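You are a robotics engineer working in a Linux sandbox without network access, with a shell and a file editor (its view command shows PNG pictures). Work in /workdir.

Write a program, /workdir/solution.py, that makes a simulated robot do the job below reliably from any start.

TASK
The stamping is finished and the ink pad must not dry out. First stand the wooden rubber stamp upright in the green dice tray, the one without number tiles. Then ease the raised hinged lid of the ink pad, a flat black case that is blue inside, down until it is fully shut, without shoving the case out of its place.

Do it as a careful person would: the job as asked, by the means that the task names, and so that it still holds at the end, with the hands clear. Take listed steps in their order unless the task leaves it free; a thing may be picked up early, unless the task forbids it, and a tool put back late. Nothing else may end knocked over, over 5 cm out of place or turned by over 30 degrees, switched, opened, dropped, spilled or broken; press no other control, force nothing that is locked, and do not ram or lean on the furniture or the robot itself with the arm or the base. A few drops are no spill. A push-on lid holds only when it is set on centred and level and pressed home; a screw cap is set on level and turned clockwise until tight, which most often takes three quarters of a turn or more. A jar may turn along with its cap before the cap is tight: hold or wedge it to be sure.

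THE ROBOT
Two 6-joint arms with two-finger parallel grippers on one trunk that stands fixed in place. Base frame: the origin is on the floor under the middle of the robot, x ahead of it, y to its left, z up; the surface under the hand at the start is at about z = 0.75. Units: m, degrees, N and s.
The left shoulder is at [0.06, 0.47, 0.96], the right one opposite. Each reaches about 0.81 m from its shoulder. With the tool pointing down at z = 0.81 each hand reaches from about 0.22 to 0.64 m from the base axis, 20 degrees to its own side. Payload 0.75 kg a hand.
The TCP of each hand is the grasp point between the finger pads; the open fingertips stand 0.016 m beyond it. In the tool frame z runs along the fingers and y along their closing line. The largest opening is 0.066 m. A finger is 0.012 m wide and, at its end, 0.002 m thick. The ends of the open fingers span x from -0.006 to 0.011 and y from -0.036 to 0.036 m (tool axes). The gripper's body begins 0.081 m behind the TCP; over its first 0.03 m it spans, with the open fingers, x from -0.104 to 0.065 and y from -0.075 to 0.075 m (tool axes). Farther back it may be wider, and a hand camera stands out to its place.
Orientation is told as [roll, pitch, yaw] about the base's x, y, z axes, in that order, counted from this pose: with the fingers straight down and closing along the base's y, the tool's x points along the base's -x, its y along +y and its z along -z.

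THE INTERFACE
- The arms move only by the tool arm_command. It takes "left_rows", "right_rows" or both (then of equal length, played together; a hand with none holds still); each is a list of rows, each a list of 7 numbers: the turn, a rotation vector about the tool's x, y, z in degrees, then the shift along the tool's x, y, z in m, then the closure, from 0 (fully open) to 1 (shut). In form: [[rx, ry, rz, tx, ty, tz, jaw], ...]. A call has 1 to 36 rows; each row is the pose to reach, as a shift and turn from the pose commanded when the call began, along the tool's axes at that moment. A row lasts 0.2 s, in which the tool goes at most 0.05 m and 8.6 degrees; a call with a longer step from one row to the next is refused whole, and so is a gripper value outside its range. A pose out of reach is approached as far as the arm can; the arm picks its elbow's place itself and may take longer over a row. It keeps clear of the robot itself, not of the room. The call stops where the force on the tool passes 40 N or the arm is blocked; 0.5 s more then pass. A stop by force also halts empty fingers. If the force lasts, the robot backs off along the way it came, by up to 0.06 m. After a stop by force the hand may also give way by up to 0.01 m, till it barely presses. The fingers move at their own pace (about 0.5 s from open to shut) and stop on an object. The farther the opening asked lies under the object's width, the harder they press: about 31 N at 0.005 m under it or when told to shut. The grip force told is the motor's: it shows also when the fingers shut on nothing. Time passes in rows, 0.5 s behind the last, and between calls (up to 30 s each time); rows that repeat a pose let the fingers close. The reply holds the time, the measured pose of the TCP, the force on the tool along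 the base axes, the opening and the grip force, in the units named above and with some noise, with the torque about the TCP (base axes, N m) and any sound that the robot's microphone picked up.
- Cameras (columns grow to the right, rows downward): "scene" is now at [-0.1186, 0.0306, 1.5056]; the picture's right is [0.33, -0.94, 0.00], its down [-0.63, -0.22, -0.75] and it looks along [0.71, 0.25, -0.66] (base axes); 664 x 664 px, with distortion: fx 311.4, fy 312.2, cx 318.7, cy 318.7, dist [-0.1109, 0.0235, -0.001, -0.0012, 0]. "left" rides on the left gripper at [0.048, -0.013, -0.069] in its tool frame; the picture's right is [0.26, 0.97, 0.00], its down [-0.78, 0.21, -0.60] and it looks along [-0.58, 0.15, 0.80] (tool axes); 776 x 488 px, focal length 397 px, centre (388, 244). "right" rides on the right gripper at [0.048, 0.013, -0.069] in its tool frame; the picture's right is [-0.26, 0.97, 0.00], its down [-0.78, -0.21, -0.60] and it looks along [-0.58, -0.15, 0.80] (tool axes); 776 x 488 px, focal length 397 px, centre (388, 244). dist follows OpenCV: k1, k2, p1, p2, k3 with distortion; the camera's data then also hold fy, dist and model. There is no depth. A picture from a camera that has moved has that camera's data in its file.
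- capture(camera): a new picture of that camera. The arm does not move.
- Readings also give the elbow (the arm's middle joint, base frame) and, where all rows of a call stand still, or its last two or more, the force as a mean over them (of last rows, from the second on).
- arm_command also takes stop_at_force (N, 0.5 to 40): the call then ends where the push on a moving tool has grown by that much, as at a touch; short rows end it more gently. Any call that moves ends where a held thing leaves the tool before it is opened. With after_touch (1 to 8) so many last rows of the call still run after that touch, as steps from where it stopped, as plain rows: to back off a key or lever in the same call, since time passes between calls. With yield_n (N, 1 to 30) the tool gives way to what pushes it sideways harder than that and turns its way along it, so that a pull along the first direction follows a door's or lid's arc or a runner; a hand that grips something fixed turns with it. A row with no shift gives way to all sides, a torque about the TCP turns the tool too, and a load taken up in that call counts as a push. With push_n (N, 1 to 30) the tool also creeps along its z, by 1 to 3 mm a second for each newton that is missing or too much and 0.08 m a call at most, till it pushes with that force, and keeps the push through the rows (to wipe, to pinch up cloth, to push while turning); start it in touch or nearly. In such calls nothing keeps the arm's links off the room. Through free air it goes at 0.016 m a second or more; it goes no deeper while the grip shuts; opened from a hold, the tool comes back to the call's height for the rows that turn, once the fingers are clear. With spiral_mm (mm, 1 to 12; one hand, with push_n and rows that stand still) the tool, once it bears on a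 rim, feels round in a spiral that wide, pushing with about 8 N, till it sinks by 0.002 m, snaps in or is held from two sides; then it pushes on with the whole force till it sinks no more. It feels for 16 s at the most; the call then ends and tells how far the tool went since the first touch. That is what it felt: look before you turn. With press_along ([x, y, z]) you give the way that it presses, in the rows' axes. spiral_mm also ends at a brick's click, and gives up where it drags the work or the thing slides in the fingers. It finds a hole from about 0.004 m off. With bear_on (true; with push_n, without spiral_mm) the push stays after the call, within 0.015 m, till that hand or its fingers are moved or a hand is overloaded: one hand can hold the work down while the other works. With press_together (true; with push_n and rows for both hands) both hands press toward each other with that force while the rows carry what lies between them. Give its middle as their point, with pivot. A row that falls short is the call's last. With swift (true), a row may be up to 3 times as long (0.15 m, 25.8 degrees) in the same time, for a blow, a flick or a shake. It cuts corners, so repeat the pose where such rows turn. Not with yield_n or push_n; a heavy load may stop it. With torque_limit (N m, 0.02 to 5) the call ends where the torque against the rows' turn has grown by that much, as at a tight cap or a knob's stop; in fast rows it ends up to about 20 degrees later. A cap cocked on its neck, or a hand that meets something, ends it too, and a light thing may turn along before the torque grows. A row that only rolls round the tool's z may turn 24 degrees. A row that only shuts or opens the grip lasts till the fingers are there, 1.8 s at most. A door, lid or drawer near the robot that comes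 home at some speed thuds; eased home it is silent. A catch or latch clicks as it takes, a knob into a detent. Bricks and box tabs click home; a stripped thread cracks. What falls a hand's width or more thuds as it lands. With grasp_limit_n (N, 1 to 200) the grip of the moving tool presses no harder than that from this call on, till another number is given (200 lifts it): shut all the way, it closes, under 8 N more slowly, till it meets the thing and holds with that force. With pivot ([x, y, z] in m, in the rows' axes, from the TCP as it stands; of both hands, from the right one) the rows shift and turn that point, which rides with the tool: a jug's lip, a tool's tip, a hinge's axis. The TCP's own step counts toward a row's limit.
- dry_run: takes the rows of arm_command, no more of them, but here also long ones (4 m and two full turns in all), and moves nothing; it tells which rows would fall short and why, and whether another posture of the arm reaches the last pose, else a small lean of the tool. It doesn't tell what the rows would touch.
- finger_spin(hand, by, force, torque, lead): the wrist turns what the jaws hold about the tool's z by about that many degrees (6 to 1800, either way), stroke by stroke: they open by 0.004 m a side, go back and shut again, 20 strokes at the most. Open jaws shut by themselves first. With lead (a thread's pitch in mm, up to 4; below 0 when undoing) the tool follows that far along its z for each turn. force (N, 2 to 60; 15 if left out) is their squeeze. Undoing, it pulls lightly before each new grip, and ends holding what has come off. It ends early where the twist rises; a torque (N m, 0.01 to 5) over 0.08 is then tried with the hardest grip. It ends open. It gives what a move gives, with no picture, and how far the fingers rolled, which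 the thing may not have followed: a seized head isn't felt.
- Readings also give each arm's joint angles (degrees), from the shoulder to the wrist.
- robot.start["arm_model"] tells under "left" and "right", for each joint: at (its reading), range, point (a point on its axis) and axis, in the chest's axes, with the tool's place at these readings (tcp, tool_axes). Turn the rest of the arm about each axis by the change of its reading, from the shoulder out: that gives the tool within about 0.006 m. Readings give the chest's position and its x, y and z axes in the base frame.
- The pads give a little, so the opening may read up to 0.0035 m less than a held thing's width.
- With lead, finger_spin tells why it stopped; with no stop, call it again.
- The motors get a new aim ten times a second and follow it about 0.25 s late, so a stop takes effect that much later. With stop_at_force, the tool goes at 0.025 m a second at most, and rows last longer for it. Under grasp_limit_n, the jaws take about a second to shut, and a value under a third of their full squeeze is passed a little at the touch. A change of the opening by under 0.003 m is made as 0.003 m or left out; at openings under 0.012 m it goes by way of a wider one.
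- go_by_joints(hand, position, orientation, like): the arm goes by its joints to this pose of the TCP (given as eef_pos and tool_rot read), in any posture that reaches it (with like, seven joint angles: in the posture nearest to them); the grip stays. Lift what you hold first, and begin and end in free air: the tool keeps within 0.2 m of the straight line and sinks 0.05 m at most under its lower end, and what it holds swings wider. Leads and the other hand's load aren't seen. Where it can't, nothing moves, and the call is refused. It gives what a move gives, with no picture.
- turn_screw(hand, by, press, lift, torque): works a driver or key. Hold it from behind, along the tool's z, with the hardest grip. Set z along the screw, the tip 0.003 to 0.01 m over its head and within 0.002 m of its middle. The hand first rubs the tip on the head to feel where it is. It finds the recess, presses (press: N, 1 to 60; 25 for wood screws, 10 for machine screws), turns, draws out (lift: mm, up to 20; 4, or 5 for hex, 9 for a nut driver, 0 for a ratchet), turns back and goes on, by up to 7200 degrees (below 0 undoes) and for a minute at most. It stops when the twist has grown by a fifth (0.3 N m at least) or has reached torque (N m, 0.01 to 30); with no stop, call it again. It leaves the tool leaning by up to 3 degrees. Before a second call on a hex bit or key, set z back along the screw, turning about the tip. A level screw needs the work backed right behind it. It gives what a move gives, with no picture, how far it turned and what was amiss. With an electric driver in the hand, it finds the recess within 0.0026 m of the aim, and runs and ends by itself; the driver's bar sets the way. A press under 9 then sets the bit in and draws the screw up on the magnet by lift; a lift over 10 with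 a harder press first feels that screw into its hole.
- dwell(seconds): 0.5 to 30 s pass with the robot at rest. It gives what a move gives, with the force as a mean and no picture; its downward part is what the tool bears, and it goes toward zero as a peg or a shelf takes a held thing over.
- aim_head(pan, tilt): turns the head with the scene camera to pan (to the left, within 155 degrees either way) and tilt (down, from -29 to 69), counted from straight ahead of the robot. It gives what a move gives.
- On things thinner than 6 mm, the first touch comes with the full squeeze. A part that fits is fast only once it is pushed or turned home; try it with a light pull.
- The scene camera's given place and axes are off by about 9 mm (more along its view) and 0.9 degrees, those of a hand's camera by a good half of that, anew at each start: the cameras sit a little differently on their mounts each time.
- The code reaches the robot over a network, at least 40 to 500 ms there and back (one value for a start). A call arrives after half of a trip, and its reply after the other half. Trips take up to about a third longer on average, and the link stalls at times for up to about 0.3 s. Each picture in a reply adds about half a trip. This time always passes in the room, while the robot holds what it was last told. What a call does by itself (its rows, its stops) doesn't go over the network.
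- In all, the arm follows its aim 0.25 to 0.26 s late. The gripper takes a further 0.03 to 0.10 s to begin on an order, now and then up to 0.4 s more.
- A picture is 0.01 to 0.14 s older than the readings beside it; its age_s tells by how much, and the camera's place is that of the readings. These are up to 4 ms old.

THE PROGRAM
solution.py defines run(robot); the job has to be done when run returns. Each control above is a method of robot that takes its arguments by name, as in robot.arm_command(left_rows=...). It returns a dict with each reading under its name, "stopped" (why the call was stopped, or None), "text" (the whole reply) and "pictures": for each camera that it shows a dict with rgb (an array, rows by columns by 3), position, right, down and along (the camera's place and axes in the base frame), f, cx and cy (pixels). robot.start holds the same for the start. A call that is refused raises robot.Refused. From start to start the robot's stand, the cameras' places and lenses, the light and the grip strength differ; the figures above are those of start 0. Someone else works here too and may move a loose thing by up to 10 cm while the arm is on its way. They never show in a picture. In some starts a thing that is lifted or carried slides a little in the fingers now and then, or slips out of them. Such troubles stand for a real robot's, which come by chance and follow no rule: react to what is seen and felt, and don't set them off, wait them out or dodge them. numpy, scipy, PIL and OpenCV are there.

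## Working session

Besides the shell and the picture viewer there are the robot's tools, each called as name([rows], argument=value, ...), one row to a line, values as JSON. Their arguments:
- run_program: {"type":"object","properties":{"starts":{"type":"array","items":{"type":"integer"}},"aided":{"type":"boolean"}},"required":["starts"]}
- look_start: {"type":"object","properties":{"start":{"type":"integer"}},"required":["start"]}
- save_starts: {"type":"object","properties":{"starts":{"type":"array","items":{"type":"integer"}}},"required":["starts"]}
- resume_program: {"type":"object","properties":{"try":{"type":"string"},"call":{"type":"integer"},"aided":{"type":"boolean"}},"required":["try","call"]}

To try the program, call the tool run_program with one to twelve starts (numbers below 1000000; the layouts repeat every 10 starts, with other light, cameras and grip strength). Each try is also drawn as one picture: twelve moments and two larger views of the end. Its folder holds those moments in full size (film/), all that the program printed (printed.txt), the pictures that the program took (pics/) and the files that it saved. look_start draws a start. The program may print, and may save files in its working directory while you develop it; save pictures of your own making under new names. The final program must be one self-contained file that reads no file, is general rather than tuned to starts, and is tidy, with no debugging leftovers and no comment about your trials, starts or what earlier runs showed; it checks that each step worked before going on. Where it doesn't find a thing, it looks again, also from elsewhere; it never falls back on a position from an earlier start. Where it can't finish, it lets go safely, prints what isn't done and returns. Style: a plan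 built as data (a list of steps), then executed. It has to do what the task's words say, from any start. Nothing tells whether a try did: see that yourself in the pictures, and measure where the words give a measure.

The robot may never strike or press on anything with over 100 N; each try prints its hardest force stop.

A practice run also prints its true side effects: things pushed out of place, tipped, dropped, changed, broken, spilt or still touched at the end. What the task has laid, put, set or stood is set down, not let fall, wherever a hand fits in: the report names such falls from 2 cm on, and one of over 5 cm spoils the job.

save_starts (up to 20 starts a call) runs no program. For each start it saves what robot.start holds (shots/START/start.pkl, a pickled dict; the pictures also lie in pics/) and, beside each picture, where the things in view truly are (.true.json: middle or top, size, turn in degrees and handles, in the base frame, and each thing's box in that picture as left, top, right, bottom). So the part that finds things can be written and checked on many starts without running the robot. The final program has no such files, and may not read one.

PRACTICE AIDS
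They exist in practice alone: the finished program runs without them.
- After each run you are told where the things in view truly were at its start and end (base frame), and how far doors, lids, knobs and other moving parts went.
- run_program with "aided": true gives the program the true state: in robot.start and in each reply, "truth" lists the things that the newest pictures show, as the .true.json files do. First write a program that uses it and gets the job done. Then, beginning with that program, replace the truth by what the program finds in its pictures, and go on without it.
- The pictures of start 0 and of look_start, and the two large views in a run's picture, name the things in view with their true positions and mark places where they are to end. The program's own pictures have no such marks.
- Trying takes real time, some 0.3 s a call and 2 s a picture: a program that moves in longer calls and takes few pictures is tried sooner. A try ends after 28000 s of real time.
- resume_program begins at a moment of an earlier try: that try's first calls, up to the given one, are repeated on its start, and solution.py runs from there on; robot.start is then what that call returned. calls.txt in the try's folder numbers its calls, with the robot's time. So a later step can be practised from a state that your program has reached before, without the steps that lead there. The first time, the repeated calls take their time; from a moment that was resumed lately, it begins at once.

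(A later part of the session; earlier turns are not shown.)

```bash
cd /workdir && cat src/4_arm.py src/6_plan.py
```

```text
# ---------------------------------------------------------------- the arm

FINGERS_DOWN = np.diag([-1.0, 1.0, -1.0])
SHOULDERS = {"left": np.array([0.06, 0.47, 0.96]), "right": np.array([0.06, -0.47, 0.96])}
WRIST = np.array([0, 0, -0.2])  # in the tool's axes
EASY_REACH, FULL_REACH = 0.575, 0.596  # from the shoulder to the wrist
ROW_TIME = 0.2
ROWS_A_CALL = 36
TURN_A_ROW = 5.0
PLAY = np.array([0.12, 1.0, 0, 0.3, 0, 0.2, 0])  # about how far each joint's command leads before friction yields
LEARNING = np.array([0.6, 1.0, 0, 0.6, 0.4, 0.5, 0.4])  # how much of a joint's newly seen lead is believed


def leaning(heading, lean, roll=0.0):
    """Tool axes with the fingers pointing down and leaning toward that heading."""
    return turn(heading * Z) @ turn(-lean * Y) @ turn(roll * Z) @ FINGERS_DOWN


class Arm:
    """One arm and its camera. Poses have the places that the arm reads and true attitudes."""

    def __init__(self, robot, side):
        self.robot, self.side = robot, side
        self.shoulder = SHOULDERS[side]
        self.reading = robot.start
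        self.commanded = self.measured
        self.leads = {1: PLAY, -1: -PLAY}  # by the way that a joint turns
        self.gap = WIDEST
        self.skew = np.eye(3)
        self.told_mount = self.measured.inverse @ camera_pose(robot.start["pictures"][side])
        self.mount = self.told_mount
        self.cast = 0.0

    def read(self, name):
        return self.reading[f"{self.side}_{name}"]

    @property
    def measured(self):
        axes = Rotation.from_euler("xyz", self.read("tool_rot"), degrees=True).as_matrix() @ FINGERS_DOWN
        return Pose(np.array(self.read("eef_pos"), float), axes)

    @property
    def pose(self):
        """Where the hand is."""
        return Pose(self.measured.place, self.skew @ self.measured.axes)

    @property
    def aim(self):
        """Where the hand was last told to go."""
        return Pose(self.commanded.place, self.skew @ self.commanded.axes)

    def as_read(self, pose):
        return Pose(pose.place, self.skew.T @ pose.axes)

    def heading_to(self, place):
        return bearing(place - self.shoulder)

    def easiest(self, poses):
        """The first pose that is well within reach, or else the nearest one."""
        return min(poses, key=lambda pose: max(norm(pose.carry(WRIST) - self.shoulder), EASY_REACH))

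    def pulled_in(self, pose):
        """That pose, shifted level toward the shoulder as far as is needed to reach it."""
        outward = pose.carry(WRIST) - self.shoulder
        excess = norm(outward[:2]) - np.sqrt(max(FULL_REACH ** 2 - outward[2] ** 2, 0))
        return pose.shifted(-max(excess, 0) * unit(outward * [1, 1, 0]))

    def jacobian(self):
        """The TCP's shift and turn for one degree of each joint."""
        model = self.robot.start["arm_model"][self.side]
        link = Pose(np.array(self.robot.start["chest position"]), np.array(self.robot.start["chest axes"]).T)
        columns = []
        for at, point, axis, angle in zip(model["at"], model["point"], model["axis"], self.read("joint angles")):
            along, swing = link.axes @ axis, turn((angle - at) * np.array(axis))
            columns.append([*np.radians(np.cross(along, self.measured.place - link.carry(point))), *along])
            link = link @ Pose(point - swing @ point, swing)
        return np.array(columns).T

    def send(self, poses):
        for first in range(0, len(poses), ROWS_A_CALL):
            part = poses[first:first + ROWS_A_CALL]
            changes = [self.commanded.inverse @ pose for pose in part]
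            rows = np.array([[*turn_vector(change.axes), *change.place, 1 - self.gap / WIDEST] for change in changes])
            order = {f"{self.side}_rows": rows.tolist()}
            if "fall short" in self.robot.dry_run(**order)["text"]:
                raise Trouble("the way is out of the arm's reach")
            self.reading = self.robot.arm_command(**order)
            self.commanded = part[-1]
            if self.reading["stopped"]:
                self.commanded = self.measured
                raise Trouble(f"the arm stopped: {self.reading['stopped']}")

    def move(self, *waypoints, speed=0.1, hold=0):
        """A plain move, which may end a centimetre or two off."""
        way = self.commanded.way_through([self.as_read(pose) for pose in waypoints], speed * ROW_TIME, TURN_A_ROW)
        self.send([self.pulled_in(pose) for pose in way + way[-1:] * hold])

    def nudge(self, goal, speed):
        """A short, exact move: each joint is given the lead that it needs, and that lead is learnt."""
        start, goal, jacobian = self.measured, self.as_read(goal), self.jacobian()
        to_joints = np.linalg.pinv(jacobian, rcond=1e-4)
        change, lead = to_joints @ start.twist_to(goal), to_joints @ start.twist_to(self.commanded)
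        ways = np.where(PLAY > 0, np.sign(change) * (np.abs(change) > 0.04), 1)
        needed = np.select([ways == way for way in self.leads], list(self.leads.values()), lead)
        taut = self.commanded.way_through([start.twisted(jacobian @ needed)], 0.008, 1.0)
        onward = taut[-1].way_through([goal.twisted(jacobian @ needed)], speed * ROW_TIME, 1.5)
        self.send(taut + onward + onward[-1:] * 3)
        lead = to_joints @ self.measured.twist_to(self.commanded)
        self.leads = {way: known + (ways == way) * LEARNING * (lead - known) for way, known in self.leads.items()}

    def glide(self, *waypoints, speed, stride=0.01, within=None):
        """Follow straight lines closely, and go on correcting the end till it is within that distance."""
        for pose in self.pose.way_through(waypoints, stride, TURN_A_ROW):
            self.nudge(pose, speed)
        for _ in range(4):
            if within and norm(self.pose.place - waypoints[-1].place) > within:
                self.nudge(waypoints[-1], min(speed, 0.005))

    def creep_down(self, place, speed):
        """Inch toward that place till its height is reached or the hand is held up.

        The attitude's command is left alone, as any change of it may jerk the wrist.
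        """
        for _ in range(30):
            rest = place - self.pose.place
            if rest[2] > -0.001 or norm(self.aim.place - self.pose.place) > 0.018:
                return
            self.send([self.commanded.shifted(row * ROW_TIME * speed * unit(rest)) for row in range(1, 26)])

    def settle(self):
        """Let the soft joints catch up with their command, which they do without any jerk."""
        for _ in range(4):
            self.reading = self.robot.dwell(seconds=30)

    def set_gap(self, gap):
        self.gap = min(gap, WIDEST)
        self.send([self.commanded] * 4)

    def picture(self):
        return self.robot.capture(camera=self.side)["pictures"][self.side]

    def look(self):
        picture = self.picture()
        return View(picture, camera_pose(picture) @ self.told_mount.inverse, self.mount, self.skew, self.cast,
                    finger_parts(self.read("gripper_width"), 0, 0.06))

    def viewpoint(self, target, distance, heading):
        """A pose from which the camera has the target in its clear view above the fingers."""
        outward = self.heading_to(target)
        sight = self.mount.carry(distance * unit(np.array([0, -0.24, 1])))
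        attitudes = [leaning(outward, lean, heading - outward) for lean in (0, 10, 20, 30, 40)]
        return self.easiest([Pose(target - axes @ sight, axes) for axes in attitudes])

    def calibrate(self, pictures):
        """Find how the camera really sits, and its tint, from the open fingers in these pictures."""
        view = View(pictures[0], ORIGIN, self.told_mount)
        on_fingers = view.mask(finger_parts(WIDEST, 0.012, 0.05, -0.003)) > 0
        cast = colour_cast(np.vstack([log_colours(picture["rgb"])[on_fingers] for picture in pictures]))
        view.likeness["grey"] = np.mean([View(picture, cast=cast).colour("grey") for picture in pictures], 0)
        depths = [ORIGIN.shifted(depth * Z) for depth in np.linspace(-0.014, 0.014, 15)]
        matches = [fit(view, fingertips, ORIGIN, place=0.005, attitude=0.3, start=start, reaches=(8, 5, 3))
                   for start in search(view, fingertips, depths, radius=0.012, step=0.001)]
        best = max(matches, key=lambda match: match.support)
        if best.support < 0.75:
            raise Trouble("the fingers do not stand out in the hand camera's pictures")
        self.mount, self.cast = best.pose.inverse @ self.told_mount, cast


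# ---------------------------------------------------------------- the plan

@dataclass(frozen=True)
class Step:
    name: str
    action: object  # raises Trouble where its own check fails
    back_to: str = ""  # the step to go on from after trouble; by default this one
    unless: object = bool  # tells when the step is not needed; by default it always is


def make_plan(job):
    return [
        Step("move the arms out of the view", job.spread_arms),
        Step("find the ink pad", job.spot_pad),
        Step("calibrate the hand camera", job.calibrate),
        Step("measure the ink pad", job.measure_pad, "move the arms out of the view"),
        Step("find the tray", job.find_tray),
        Step("find the stamp", job.find_stamp, unless=job.holds_stamp),
        Step("grip the stamp", job.grip_stamp, "find the stamp", unless=job.holds_stamp),
        Step("carry the stamp over the tray", job.carry_stamp, "find the tray"),
        Step("stand the stamp in the tray", job.set_stamp_down, "find the tray"),
        Step("see that the stamp stands in the tray", job.check_stamp, "find the tray"),
        Step("find the lid", job.find_pad),
        Step("put a finger on each side of the lid", job.straddle_lid, "find the lid", unless=job.lid_is_down),
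        Step("tip the lid onto the lower finger", job.tip_lid, "find the lid", unless=job.lid_is_down),
        Step("ease the lid down", job.lower_lid, "find the lid", unless=job.lid_is_down),
        Step("see that the lid is shut", job.check_lid, "find the lid"),
        Step("move the hand clear", job.withdraw),
    ]


def attempt(name, action, troubles):
    try:
        action()
    except troubles as trouble:
        print(f"Could not {name}: {trouble}")
        return False
    return True


def execute(plan, recover, troubles, setbacks=8):
    """Run the steps, going back after trouble; returns the names of those that are left undone."""
    names = [step.name for step in plan]
    position = 0
    while position < len(plan) and setbacks >= 0:
        step = plan[position]
        if step.unless() or attempt(step.name, step.action, troubles):
            position += 1
        else:
            position, setbacks = names.index(step.back_to or step.name), setbacks - 1
            attempt("get clear", recover, troubles)
    return names[position:]


def run(robot):
    job = Job(robot)
    troubles = (Trouble, robot.Refused)
    undone = execute(make_plan(job), job.withdraw, troubles)
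    if undone:
        attempt("let go safely", job.give_up, troubles)
        print("Not done: " + "; ".join(undone))
    else:
        print("The stamp stands in the tray and the ink pad is shut.")
```

```bash
cd /workdir && cat src/5_job.py
```

```text
# ---------------------------------------------------------------- the job

CLEAR_HEIGHT = TABLE + 0.16  # the TCP passes over the stamp, the lid and the tray at this height
KNOB_IN_HAND = np.array([0.003, 0, 0.002])
APPROACH = unit(np.array([-0.4, 0, 0.92]))  # in the tool's axes; keeps the stamp in the camera's view
GRIP_LEAN = 35.0
FINGERTIP = np.array([0.004, 0, 0.019])  # as far as a fingertip bears

SHUT = 10.0  # a lid that seems lower than this cannot stay up by itself
TAB_REACH = 0.0775
TAB_ANGLE = 3.5  # how far the tab's end stands above the lid's plane, seen from the hinge
# The way of the lower finger while the tab rests on it: angle, depth and speed. The depth only lessens,
# or the tab would wedge and shove the case. The tip leaves between the case's front edge and the tab's end.
LOWERING = [(17, 0.012, 0.0003), (13, 0.0105, 0.00025), (9, 0.0092, 0.0002), (5.5, 0.0085, 0.00015)]


def best_of(matches, support, count):
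    good = [match for match in matches if match.support >= support and match.count >= count]
    return max(good, key=lambda match: match.support * match.count, default=None)


class Job:
    """What is known of the things, and the steps that act on them."""

    def __init__(self, robot):
        self.robot = robot
        self.arms = {side: Arm(robot, side) for side in SHOULDERS}
        self.arm = None
        self.tray = self.felt_place = self.pad = self.stamp = None
        self.held = None  # the stamp's pose in the tool's axes
        self.head_error = np.zeros(3)  # what the head camera's places lack
        self.finger_pictures = []

    def holds_stamp(self):
        return self.held is not None

    def lid_is_down(self):
        return self.pad.lid < SHUT

    # -------- looking round

    def spread_arms(self):
        for arm in self.arms.values():
            arm.move(Pose(np.array([0.30, np.sign(arm.shoulder[1]) * 0.40, TABLE + 0.33]), FINGERS_DOWN))

    def head_view(self):
        picture = self.robot.capture(camera="scene")["pictures"]["scene"]
        return View(picture, cast=colour_cast(log_colours(picture["rgb"])))

    def scan(self, finder, name):
        """Turn the head from place to place till the finder sees its thing."""
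        for pan, tilt in ((0, 55), (20, 50), (-20, 50), (0, 40), (45, 45), (-45, 45)):
            self.robot.aim_head(pan=pan, tilt=tilt)
            found = finder(self.head_view())
            if found:
                return found
        raise Trouble(f"the head camera does not show {name}")

    @staticmethod
    def tray_in(view):
        trays = patches(view, "green", TABLE + TRAY_HEIGHT, TRAY_FLOOR)
        return next((tray for tray in trays if is_plain_tray(view, tray)), None)

    @staticmethod
    def pad_in(view):
        guesses = [Pose(patch.place, patch.axes @ turn(flip * Z), 110.0) for flip in (0, 180)
                   for patch in patches(view, "blue", TABLE + PAD_HEIGHT, np.ptp(BLUE_FACE, axis=0)[:2])]
        best = best_of([fit(view, ink_pad, guess, (0.005, 0.005, 0), (0, 0, 4), lid=10, reaches=(4, 3, 3))
                        for guess in guesses], support=0.4, count=15)
        return best and best.pose

    def spot_pad(self):
        self.pad = self.scan(self.pad_in, "the open ink pad")
        self.arm = self.arms["right" if self.pad.axes[1, 1] > 0 else "left"]  # the side that the lid faces

    def beside_pad(self, distance):
        """A place over the table on the working arm's side of the ink pad."""
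        return np.array([self.pad.place[0] - 0.06, self.pad.place[1] + np.sign(self.arm.shoulder[1]) * distance,
                         CLEAR_HEIGHT])

    def travel(self, goal):
        """Go to a pose by a way that passes over everything near the pad and the tray."""
        arm = self.arm
        over = [pose.shifted(max(CLEAR_HEIGHT - pose.place[2], 0) * Z) for pose in (arm.aim, goal)]
        arm.move(over[0], speed=0.05)
        arm.move(over[1], hold=2)
        if goal.place[2] < CLEAR_HEIGHT:
            arm.move(goal, speed=0.04, hold=2)

    def calibrate(self):
        for _ in range(3):
            number = len(self.finger_pictures)
            self.travel(Pose(self.beside_pad(0.14 + 0.02 * (number % 3)), leaning(17 * (number % 5) - 25, 0)))
            self.finger_pictures.append(self.arm.picture())
        self.arm.calibrate(self.finger_pictures)

    def look_down_on(self, target, heading, distance=0.25):
        self.travel(self.arm.viewpoint(target, distance, heading))
        return self.arm.look()

    def locate_pad(self, view, radius, lids):
        """Fit the whole ink pad; as it lies level, this also tells the hand's true attitude."""
        guesses = [Pose(self.pad.place, turn(yaw * Z) @ self.pad.axes, lid) for yaw in (-6, 0, 6) for lid in lids]
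        starts = search(view, ink_pad, guesses, radius, step=0.004, keep=4)
        best = best_of([fit(view, ink_pad, replace(start, axes=self.pad.axes), 0.02, (0, 0, 1.5), skew=4, lid=15,
                            reaches=(14, 10, 6, 4, 3)) for start in starts], support=0.6, count=100)
        if best:
            self.pad, self.arm.skew = best.pose, best.skew
        return best

    def find_pad(self):
        for distance, radius, swing in ((0.20, 0.05, 0), (0.28, 0.14, 0), (0.28, 0.14, 30), (0.28, 0.14, -30)):
            heading = (bearing(self.pad.axes[:, 0]) + 90) % 180 - 90 + swing
            view = self.look_down_on(self.pad.carry([0, 0.02, 0.03]), heading, distance)
            if self.locate_pad(view, radius, (self.pad.lid, 0, 80, 110, 140)):
                return
        raise Trouble("the hand camera does not show the ink pad")

    def step_aside(self):
        self.travel(replace(self.arm.aim, place=self.beside_pad(0.08)))

    def measure_pad(self):
        """The pad is seen by both cameras, which ties the head's places to the hand's."""
        from_head = self.pad.place
        self.find_pad()
        self.step_aside()
        if norm(self.scan(self.pad_in, "the open ink pad").place - from_head) > 0.015:
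            raise Trouble("the ink pad has been moved meanwhile")
        self.head_error = self.pad.place - from_head

    def look_at_felt(self):
        """Where the felt's outline fits best as seen from the head; the hand may hide a part of it."""
        return search(self.head_view(), tray_felt, [self.tray], radius=0.12, step=0.004)[0].place

    def find_tray(self):
        self.step_aside()
        self.tray = self.scan(self.tray_in, "the plain green tray").shifted(self.head_error)
        self.felt_place = self.look_at_felt()

    def check_tray(self):
        if norm(self.look_at_felt() - self.felt_place) > 0.013:
            raise Trouble("the tray is no longer where it was seen")

    # -------- the stamp

    def locate_stamp(self, view, guesses, radius, step, attitude, support=0.7):
        starts = search(view, rubber_stamp, guesses, radius, step, keep=4)
        best = best_of([fit(view, rubber_stamp, start, 0.012, attitude) for start in starts], support, count=35)
        return best and best.pose

    def stamp_near(self, view, spot):
        standing = [Pose(np.array([*spot[:2], self.pad.place[2] + KNOB_HEIGHT]), turn(yaw * Z))
                    for yaw in range(0, 180, 15)]
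        return self.locate_stamp(view, standing, 0.10, 0.004, (2, 2, 8))

    def find_stamp(self):
        likely = self.stamp.place if self.stamp else self.pad.place
        around = [likely + shift for shift in (0.12 * X, -0.12 * X, 0.12 * Y, -0.12 * Y)]
        for spot in (likely, self.pad.place, self.tray.place, *around):
            spot = np.array([*spot[:2], TABLE + 0.03])
            stamp = self.stamp_near(self.look_down_on(spot, self.arm.heading_to(spot)), spot)
            if stamp:
                self.stamp = stamp
                return
        raise Trouble("the hand camera does not show the stamp")

    def grip_stamp(self):
        arm = self.arm
        axes = leaning(arm.heading_to(self.stamp.place), GRIP_LEAN)

        def short_of_knob(distance):
            return Pose(self.stamp.place - axes @ (KNOB_IN_HAND + distance * APPROACH), axes)

        def look_again(radius):
            guesses = [self.stamp.shifted(rise * radius * Z) for rise in (-0.3, 0, 0.3)]
            stamp = self.locate_stamp(arm.look(), guesses, radius, radius / 12, 3, support=0.55)
            if not stamp:
                raise Trouble("the stamp is no longer where it was seen")
            self.stamp = replace(self.stamp, place=stamp.place)

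        self.travel(short_of_knob(0.08))
        look_again(0.03)
        arm.set_gap(0.054)
        arm.glide(short_of_knob(0.03), speed=0.02, stride=0.03)
        look_again(0.012)
        arm.glide(short_of_knob(0), speed=0.012, stride=0.016)
        look_again(0.008)
        arm.glide(short_of_knob(0), speed=0.005, within=0.0015)
        self.held = arm.pose.inverse @ self.stamp
        arm.set_gap(0)
        self.check_grip()

    def check_grip(self):
        if not 0.018 < self.arm.read("gripper_width") < 0.036:
            raise Trouble("the stamp's knob is not between the fingers")

    def over_tray(self, height):
        """The hand's pose that has the stamp upright, that high over the tray and well clear of its rim."""
        arm = self.arm
        axes = leaning(arm.heading_to(self.tray.place), GRIP_LEAN)
        up = axes @ self.held.axes[:, 2]
        axes = turn(unit(np.cross(up, Z)) * angle_between(up, Z)) @ axes
        room = TRAY_FLOOR / 2 - 0.05
        toward_arm = np.clip(self.tray.local(arm.shoulder)[:2], -room, room)
        knobs = [self.tray.carry([*part * toward_arm, KNOB_HEIGHT]) for part in (-0.3, 0, 0.35, 0.7, 1)]
        return arm.easiest([Pose(knob - axes @ self.held.place, axes) for knob in knobs]).shifted(height * Z)

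    def carry_stamp(self):
        arm = self.arm
        over_lid = self.over_tray(TAB_REACH + 0.03)
        arm.move(arm.aim.shifted((over_lid.place[2] - arm.aim.place[2]) * Z), speed=0.04)
        self.check_grip()
        arm.move(over_lid, speed=0.06, hold=4)
        self.check_grip()
        self.check_tray()

    def feel_down(self, least, most):
        """Sink in small steps till the stamp stands, between these depths; then take most of the push off again.

        It stands when the hand stalls and bears clearly more than the joints' friction gave in free air.
        """
        arm = self.arm
        top, forces, friction = arm.pose.place[2], [], np.inf
        while top - arm.pose.place[2] < most and arm.pose.place[2] - arm.aim.place[2] < 0.04:
            before = arm.pose.place[2]
            arm.move(arm.aim.shifted(-0.004 * Z), speed=0.005, hold=2)
            height = arm.pose.place[2]
            forces.append(arm.read("mean force")[2])
            if before - height > 0.002:
                friction = max(forces)
            elif top - height > least and forces[-1] > friction + 2:
                arm.move(arm.aim.shifted((height - arm.aim.place[2] - 0.004) * Z), speed=0.01)
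                return
        raise Trouble("the stamp does not come to stand at the height where it should")

    def set_stamp_down(self):
        arm = self.arm
        arm.glide(self.over_tray(0.05), speed=0.03, stride=0.03)
        self.check_tray()
        arm.glide(self.over_tray(0.025), speed=0.02, stride=0.016)
        self.feel_down(0.01, 0.05)
        self.check_grip()
        self.let_go()

    def let_go(self):
        arm = self.arm
        self.stamp, self.held = arm.pose @ self.held, None
        arm.set_gap(0.054)
        arm.glide(arm.pose.shifted(0.025 * Z - 0.04 * arm.pose.axes[:, 2]), speed=0.025, stride=0.03)
        arm.set_gap(WIDEST)

    def check_stamp(self):
        self.find_stamp()
        inside = np.abs(self.tray.local(self.stamp.place)[:2]) < TRAY_FLOOR / 2 - 0.02
        if not inside.all() or angle_between(self.stamp.axes[:, 2], Z) > 10:
            raise Trouble("the stamp does not stand upright in the tray")

    # -------- the lid

    def at_lid(self, angle, depth, aside=0.0):
        """The hand's pose with its fingers sloping down toward the hinge, and closing across it.

        The tab's end, when at that angle, lies `depth` in from the fingertips and `aside` from
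        the middle between them, toward the lower finger.
        """
        slope = np.interp(angle, (58, 115, 155), (62, 90, 115))
        axes = self.pad.axes @ turn((90 - slope) * X) @ FINGERS_DOWN
        between_tips = self.pad.carry(HINGE - turn(-angle * X) @ (TAB_REACH * Y)) + axes @ [0, aside, depth]
        if self.pad.axes[0, 0] < 0:  # keep the camera on the robot's side
            axes = axes @ turn(180 * Z)
        attitudes = [axes @ turn(-lean * Y) for lean in range(0, 30, 3)]  # leaning along the hinge gives more reach
        return self.arm.easiest([Pose(between_tips - axes @ FINGERTIP, axes) for axes in attitudes])

    def astride(self, lid, depth):
        return self.at_lid(lid + TAB_ANGLE, depth)

    def track_pad(self, lid, slack=0.004):
        """Refit the ink pad from close by, where only a part of it shows."""
        view = self.arm.look()
        guesses = [replace(self.pad.shifted(rise * slack * Z), lid=lid + more) for rise in (-1, 0, 1) for more in (-4, 0, 4)]
        matches = [fit(view, ink_pad, replace(self.pad, lid=lid), slack, skew=250 * slack, lid=6, start=start,
                       reaches=(16, 10, 6, 4, 3)) for start in search(view, ink_pad, guesses, 3 * slack, slack / 2, keep=5)]
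        best = best_of(matches, support=0.65, count=100)
        if best:
            self.pad, self.arm.skew = best.pose, best.skew
        return best

    def straddle_lid(self):
        arm = self.arm
        arm.move(self.astride(self.pad.lid, -0.037), speed=0.04)
        arm.set_gap(0.036)
        for depth in (-0.027, -0.007):
            arm.glide(self.astride(self.pad.lid, depth), speed=0.015, stride=0.02)
            if not self.track_pad(self.pad.lid):
                raise Trouble("the ink pad is no longer where it was seen")
        arm.glide(self.astride(self.pad.lid, 0.016), speed=0.008, within=0.002)
        arm.set_gap(0.028)

    def swing_lid(self, start, end, speed):
        lids = np.linspace(start, end, int(abs(end - start) / 6) + 2)[1:]
        self.arm.glide(*[self.astride(lid, np.interp(lid, (55, 100), (0.024, 0.016))) for lid in lids], speed=speed)

    def tip_lid(self):
        """The upper finger pushes the lid till its own weight lays it on the lower one."""
        arm = self.arm
        stops = np.linspace(self.pad.lid, 62, int(max(self.pad.lid - 62, 0) / 30) + 2)
        for start, end in zip(stops, stops[1:]):
            self.swing_lid(start, end, 0.007)
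            if not self.track_pad(end + 7) or self.pad.lid > end + 18:
                raise Trouble("the lid has not come along with the fingers")
        arm.set_gap(0.018)
        self.swing_lid(62, 40, 0.003)

    def lower_lid(self):
        arm = self.arm
        for gap in (0.022, 0.026, 0.030, 0.034):  # so that the upper finger ends above the shut lid
            arm.set_gap(gap)
        aside = arm.read("gripper_width") / 2
        self.track_pad(26)
        arm.nudge(self.at_lid(22, 0.0135, aside), 0.003)
        for angle, depth, speed in LOWERING:
            if angle > 8:
                self.track_pad(angle + 2, slack=0.001)
            arm.creep_down(self.at_lid(angle, depth, aside).place, speed)
        arm.settle()  # this takes the lid down its last few degrees
        arm.creep_down(self.at_lid(-1, 0.004, aside).place, 0.00008)
        outward = -self.pad.axes[:, 1]
        arm.glide(arm.pose.shifted(0.008 * outward), speed=0.003)
        arm.glide(arm.pose.shifted(0.02 * outward + 0.03 * Z), speed=0.015, stride=0.02)
        arm.set_gap(WIDEST)
        self.pad = replace(self.pad, lid=0.0)

    def check_lid(self):
        self.find_pad()
        if not self.lid_is_down():
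            raise Trouble("the lid is not shut")

    # -------- getting clear

    def withdraw(self):
        """Lift the hand clear, with the stamp if that is still in it."""
        arm = self.arm
        if not arm:
            return
        if self.holds_stamp() and arm.read("gripper_width") < 0.01:
            self.stamp, self.held = arm.pose @ self.held, None
        if not self.holds_stamp():
            arm.set_gap(max(arm.read("gripper_width"), 0.036))
        self.travel(arm.aim.shifted(max(CLEAR_HEIGHT + 0.03 - arm.aim.place[2], 0) * Z))
        if not self.holds_stamp():
            arm.set_gap(WIDEST)

    def give_up(self):
        """Stand the stamp down, if it is in the hand, and get clear."""
        if self.holds_stamp():
            self.travel(replace(self.arm.aim, place=self.beside_pad(0.12) - 0.06 * Z))
            self.feel_down(0.01, 0.08)
            self.let_go()
        self.withdraw()
```

```bash
cd /workdir && diff -r src_v2 src; cat exp/dbg.py; cat exp/e21.py; cat exp/off.py; cat a36.py; cat a33.py; cat summ.py; ls runs | tail -20
```

```text
diff -r src_v2/4_arm.py src/4_arm.py
119,120c119,120
<     def creep(self, place, speed):
<         """Inch on till that place is passed or the hand is held up.
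---
>     def creep_down(self, place, speed):
>         """Inch toward that place till its height is reached or the hand is held up.
124d123
<         course = unit(place - self.pose.place)
127c126
<             if rest @ course < 0.001 or norm(self.aim.place - self.pose.place) > 0.018:
---
>             if rest[2] > -0.001 or norm(self.aim.place - self.pose.place) > 0.018:
129a129,133
> 
>     def settle(self):
>         """Let the soft joints catch up with their command, which they do without any jerk."""
>         for _ in range(4):
>             self.reading = self.robot.dwell(seconds=30)
diff -r src_v2/5_job.py src/5_job.py
14,15c14
< LOWERING = [(17, 0.012, 0.0003), (13, 0.010, 0.00025), (9, 0.0085, 0.00015),
<             (5.5, 0.0073, 0.00006), (1.5, 0.0065, 0.00006), (-1, 0.004, 0.00006)]
---
> LOWERING = [(17, 0.012, 0.0003), (13, 0.0105, 0.00025), (9, 0.0092, 0.0002), (5.5, 0.0085, 0.00015)]
325c324,326
<             arm.creep(self.at_lid(angle, depth, aside).place, speed)
---
>             arm.creep_down(self.at_lid(angle, depth, aside).place, speed)
>         arm.settle()  # this takes the lid down its last few degrees
>         arm.creep_down(self.at_lid(-1, 0.004, aside).place, 0.00008)


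# ======== debugging wrapper (practice only)
import pickle, sys, traceback
np.set_printoptions(precision=1, suppress=True, linewidth=160)
LOG = []; OUT = []; NOW = {'truth': {}, 'step': '', 'clock': 0}
def say(*a): OUT.append(' '.join(map(str, a)))
def T(name): return NOW['truth'].get(name, {})
class Spy:
    def __init__(s, robot): s.r = robot; s.Refused = robot.Refused; s.start = robot.start; s.keep('start', {}, robot.start)
    def keep(s, name, kw, rep):
        for t in rep.get('truth') or []:
            n = t['name'] + ('top' if 'top' in t else ''); old = NOW['truth'].get(n)
            if old and n in ('dice tray', 'ink pad') and np.abs(np.subtract(old['centre'], t['centre'])).max() > .004: print('# MOVED', NOW['step'], n, old['centre'], t['centre'], t['yaw'])
            if old and n == 'rubber stamp' and not NOW.get('job', lambda: None)() and np.abs(np.subtract(old['centre'], t['centre'])).max() > .006: print('# stamp', NOW['step'], t['centre'], t['yaw'], t['tilt'])
            NOW['truth'][n] = t
        NOW['clock'] = rep.get('clock', NOW['clock'])
        rep = dict(rep); rep['pictures'] = {k: dict(v, rgb=cv2.imencode('.png', v['rgb'], [cv2.IMWRITE_PNG_COMPRESSION, 1])[1]) for k, v in rep.get('pictures', {}).items()}
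        if name != 'dry_run': LOG.append(('call', NOW['step'], name, kw, rep))
        if rep.get('heard'): (say if globals().get('QUIET') else print)('# heard', NOW['step'], rep['heard'], NOW['clock'])
        if name == 'arm_command' and NOW.get('job', lambda: None)(): say('    held', NOW['clock'], T('rubber stamp').get('centre'), T('rubber stamp').get('tilt'), T('rubber stamp').get('yaw'), rep['right_eef_pos'], rep['right_gripper_width'], rep.get('right_mean force'))
    def __getattr__(s, name):
        def call(**kw):
            rep = getattr(s.r, name)(**kw); s.keep(name, kw, rep); return rep
        return call
_best_of = best_of
def best_of(matches, support, count):
    b = _best_of(matches, support, count); who = sys._getframe(1).f_code.co_name
    m = b or max(matches, key=lambda m: m.support, default=None)
    if m:
        t = T('rubber stamp').get('handles', [None])[0] if 'stamp' in who else T('ink pad').get('centre') and np.add(T('ink pad')['centre'], [0, 0, .003])
        say(' ', who, 'OK' if b else 'FAIL', 'sup %.2f n %d' % (m.support, m.count), 'off', None if t is None else (m.pose.place - t) * 1e3, 'rot', turn_vector(m.pose.axes), 'skew', turn_vector(m.skew), 'lid %.1f' % m.pose.lid, T('ink pad lid').get('now'), 'others', [round(x.support, 2) for x in matches])
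        LOG.append(('fit', NOW['step'], who, dict(place=m.pose.place, axes=m.pose.axes, lid=m.pose.lid, skew=m.skew, support=m.support, count=m.count, ok=bool(b)), None))
    return b
_nudge = Arm.nudge
def nudge(s, goal, speed):
    _nudge(s, goal, speed); e = goal.twist_to(s.pose); j = NOW['J']; extra = ''
    if 'lid' in NOW['step']:
        side = 1 if j.pad.axes[0, 0] > 0 else -1
        tip = j.pad.local(s.pose.carry(FINGERTIP - side * Y * s.read('gripper_width') / 2)) - HINGE
        extra = 'tip %.1f %.1f lid %s pad %s %s' % (-tip[1] * 1e3, tip[2] * 1e3, T('ink pad lid').get('now'), T('ink pad').get('centre'), T('ink pad').get('yaw'))
    say('    nudge', len(LOG), '%.1f' % NOW['clock'], e[:3] * 1e3, e[3:], 'sh %.2f %.2f el %.2f %.2f' % (s.leads[1][1], s.leads[-1][1], s.leads[1][3], s.leads[-1][3]), extra)
Arm.nudge = nudge
_make_plan = make_plan
def make_plan(job):
    NOW['job'] = lambda: job.held; NOW['J'] = job
    def wrap(step):
        def action():
            NOW['step'] = step.name; say('==', step.name, NOW['clock'], T('rubber stamp').get('centre'), T('rubber stamp').get('tilt'))
            try: step.action()
            except Trouble as e: say('TROUBLE', e); raise
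            finally:
                if step.name == 'find the tray' and job.tray: say('  tray', job.tray.place * 1e3, turn_vector(job.tray.axes), T('dice traytop').get('top'))
                if 'calibrate' in step.name:
                    a = job.arm; say('  mount', (a.mount.place - a.told_mount.place) * 1e3, a.cast * 100)
                    LOG.append(('cal', '', '', dict(mount=(a.mount.place, a.mount.axes), told=(a.told_mount.place, a.told_mount.axes), cast=a.cast), None))
        return replace(step, action=action)
    return [wrap(s) for s in _make_plan(job)]
_run = run
def run(robot):
    try: _run(Spy(robot))
    except Exception: print(traceback.format_exc()[-900:])
    finally:
        pickle.dump(LOG, open('log2.pkl', 'wb')); open('dbg.txt', 'w').write('\n'.join(OUT) + '\n')

def settle(self):
    t0 = self.reading['clock']; FINE.append((t0, T('ink pad lid')['now'], self.read('joint angles'), self.read('eef_pos'), T('ink pad')['centre']))
    while self.reading['clock'] - t0 < 121:
        self.reading = self.robot.dwell(seconds=1 if T('ink pad lid')['now'] > .05 else min(30, max(.5, 121 - self.reading['clock'] + t0)))
        FINE.append((self.reading['clock'], T('ink pad lid')['now'], self.read('joint angles'), self.read('eef_pos'), T('ink pad')['centre']))
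    pickle.dump(FINE, open('fine.pkl', 'wb'))
FINE = []
Arm.settle = settle
import pickle,glob,sys,time
for f in sorted(glob.glob('/workdir/src/[123]_*.py')): exec(open(f).read())
np.set_printoptions(precision=4, suppress=True, linewidth=170)
DOWN=np.diag([-1.,1,-1])
def toolR(rpy): return Rotation.from_euler('xyz', rpy, degrees=True).as_matrix() @ DOWN
def load(run):
    L = pickle.load(open(f'/workdir/runs/{run}/log.pkl', 'rb')); out = []; last = None
    for tag, r in L:
        if 'clock' in r: last = r
        for cam, pic in r['pictures'].items():
            out.append(dict(tag=tag, cam=cam, pic=pic, rep=last, truth={(t['name'] + ('top' if 'top' in t else '')): t for t in r.get('truth', [])}))
    return out
def draw(view, model, pose, skew=None, im=None, rgb=None):
    v=view.skewed(view.skew if skew is None else skew)
    if im is None: im=(255*(rgb/255.)**.7).astype(np.uint8).copy()
    for layer,c in zip(model(pose),[(255,255,0),(0,255,255),(255,0,255)]):
        o=trace(v,layer)
        for p in v.project(o.points(layer)): cv2.circle(im,(int(p[0]*16),int(p[1]*16)),12,c,-1,cv2.LINE_AA,4)
    return im
def show(ims,cols=2,scale=.8,name='view/m.png'):
    ims=list(ims)
    while len(ims)%cols: ims.append(ims[0]*0)
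    M=np.vstack([np.hstack(ims[i:i+cols]) for i in range(0,len(ims),cols)])
    cv2.imwrite('/workdir/'+name, cv2.resize(M[...,::-1],None,fx=scale,fy=scale,interpolation=cv2.INTER_AREA if scale<1 else cv2.INTER_CUBIC))
def load2(run): return pickle.load(open(f'/workdir/runs/{run}/log2.pkl','rb'))
def unpack(pic): return dict(pic, rgb=cv2.imdecode(pic['rgb'],-1))
def meas(rep,h='right'): return Pose(np.array(rep[h+'_eef_pos']),toolR(rep[h+'_tool_rot']))
def views(run):
    """(index, step, view, rgb, previous pad fit, next fit, truth, reading) for each hand picture after calibration"""
    L=load2(run); cal=[e[3] for e in L if e[0]=='cal'][-1]; mount=Pose(*cal['mount']); told=Pose(*cal['told'])
    pad=None; skew=np.eye(3); rep=None; truth={}; out=[]; seen=False
    for i,(kind,step,name,kw,r) in enumerate(L):
        if kind=='cal': seen=True
        if kind=='fit' and 'pad' in name and kw['ok']: pad=Pose(kw['place'],kw['axes'],kw['lid']); skew=kw['skew']
        if kind!='call': continue
        for t in r.get('truth') or []: truth[t['name']+('top' if 'top' in t else '')]=t
        if 'clock' in r: rep=r
        if seen and 'right' in r['pictures']:
            p=unpack(r['pictures']['right'])
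            v=View(p,camera_pose(p)@told.inverse,mount,skew,cal['cast'],finger_parts(rep['right_gripper_width'],0,.06))
            out.append(dict(i=i,step=step,view=v,rgb=p['rgb'],pad=pad,fit=L[i+1][3] if L[i+1][0]=='fit' else None,truth=dict(truth),rep=rep))
    return out
exec(open('exp/off.py').read())
np.set_printoptions(precision=1, suppress=True, linewidth=200, sign=' ')
for r in sys.argv[1:]:
    L=load2(r); F=[]; lid=None
    for kind,step,name,kw,rep in L:
        if kind=='call':
            for t in rep.get('truth') or []:
                if t['name']=='ink pad lid': lid=t['now']
        if kind=='fit' and name=='track_pad' and kw['ok']:
            if 'finger on' in step: F=[]
            F.append((turn_vector(kw['skew'])[0],kw['lid']-lid,kw['place']*1e3,lid))
    F=F[-7:]
    print(r[:3],r[9:],'skx',np.array([f[0] for f in F]),'lid err',np.array([f[1] for f in F]),'d26',(F[3][2]-F[2][2])[1:],'dlast',(F[-1][2]-F[3][2])[1:])
import pickle,sys,numpy as np
np.set_printoptions(precision=1,suppress=True,linewidth=220)
for r in sys.argv[1:]:
    F=pickle.load(open(f'runs/{r}/fine.pkl','rb')); t=np.array([f[0] for f in F]); lid=np.array([f[1] for f in F]); q=np.array([f[2] for f in F]); p=np.array([f[3] for f in F])
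    print(r,len(F),t[0],t[-1],'dt',np.median(np.diff(t)),lid[0],lid[-1])
    d=np.round(-np.diff(lid)*10).astype(int); print(''.join('.' if x==0 else str(x) if 0<x<10 else '-' if x<0 else '#' for x in d))
    for i in np.flatnonzero(d>=2): print('  ',i,lid[i],d[i],(q[i+1]-q[i])[[0,1,3,4,5,6]],(p[i+1]-p[i])*1e3)
    print((p[-1]-p[0])*1e3,(q[-1]-q[0]))
import json,pickle,sys,glob
for s in sorted(int(x.split('/')[1]) for x in glob.glob('shots/*')):
    d=pickle.load(open(f'shots/{s}/start.pkl','rb'))
    t=json.load(open(f'shots/{s}/pics/000_scene.true.json'))['things']
    print('==',s,d['left_eef_pos'],d['right_eef_pos'],d['head pan, tilt'],d['chest position'],d['pictures']['scene']['position'],d['pictures']['scene']['rgb'].shape, d['pictures']['scene']['f'],d['pictures']['left']['f'])
    for x in t:
        if x['name'] in('rubber stamp','dice tray','ink pad','ink pad lid'):
            print('   ',{k:v for k,v in x.items() if k not in('box','moves','shut_open')})
    print('    others',[(x['name'],x['centre'][:2]) for x in t if x['name'] not in('rubber stamp','dice tray','ink pad','ink pad lid')])
030_start107
030_start108
030_start109
031_start100
032_start100
033_start100
033_start101
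033_start102
034_start100
034_start101
034_start102
034_start103
035_start60
035_start61
035_start62
035_start63
035_start65
035_start66
035_start67
035_start68
```

```bash
cd /workdir; cat a31.py; cat a35.py
```

```text
exec(open('exp/off.py').read()); exec(open('src/4_arm.py').read())
import glob
np.set_printoptions(precision=2, suppress=True, linewidth=200, sign=' ')
for d in sys.argv[1:]:
    L=load2(d); pad=None
    class R: start=L[0][4]
    arm=Arm(R,'right'); last=None; n=0; cmd=arm.measured
    for i,(kind,step,name,kw,rep) in enumerate(L):
        if kind=='fit' and 'pad' in name and kw['ok']:
            new=Pose(kw['place'],kw['axes']); 
            if 'ease' in step: print('   fit lid %.1f'%kw['lid'],(new.place-pad.place)*1e3)
            pad=new; arm.skew=kw['skew']
        if kind=='call' and name=='arm_command' and 'right_rows' in kw:
            r=np.array(kw['right_rows'][-1]); cmd=cmd@Pose(r[3:6],turn(r[:3]))
            arm.reading=rep
            if 'ease' in step:
                t=pad.local(arm.pose.carry(np.array([.004,0,.019])-Y*arm.read('gripper_width')/2))-HINGE
                lid=[x for x in rep.get('truth') or [] if x['name']=='ink pad lid']
                q=np.array(rep['right_joint angles'])
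                print(i,'%.0f'%rep['clock'],len(kw['right_rows']),'(%.1f,%.1f)'%(-t[1]*1e3,t[2]*1e3),lid and lid[0]['now'],[x['centre'][1] for x in rep['truth'] if x['name']=='ink pad'],(q-last if last is not None else q)[[0,1,3,4,5,6]],(cmd.place-arm.measured.place)*1e3,'*'*9 if rep.get('heard') else '')
                last=q
exec(open('exp/off.py').read())
ims=[]
for v in views(sys.argv[1]):
    if any(k in v['step'] for k in sys.argv[2].split(',')) and v['fit']:
        f=v['fit']; im=draw(v['view'],ink_pad,Pose(f['place'],f['axes'],f['lid']),f['skew'],rgb=v['rgb']); ims.append(im)
        print(v['i'],v['step'],f['place']*1e3,f['lid'],v['truth']['ink pad lid']['now'],f['support'],f['count'],turn_vector(f['skew']))
show(ims[-6:],2,.9)
```

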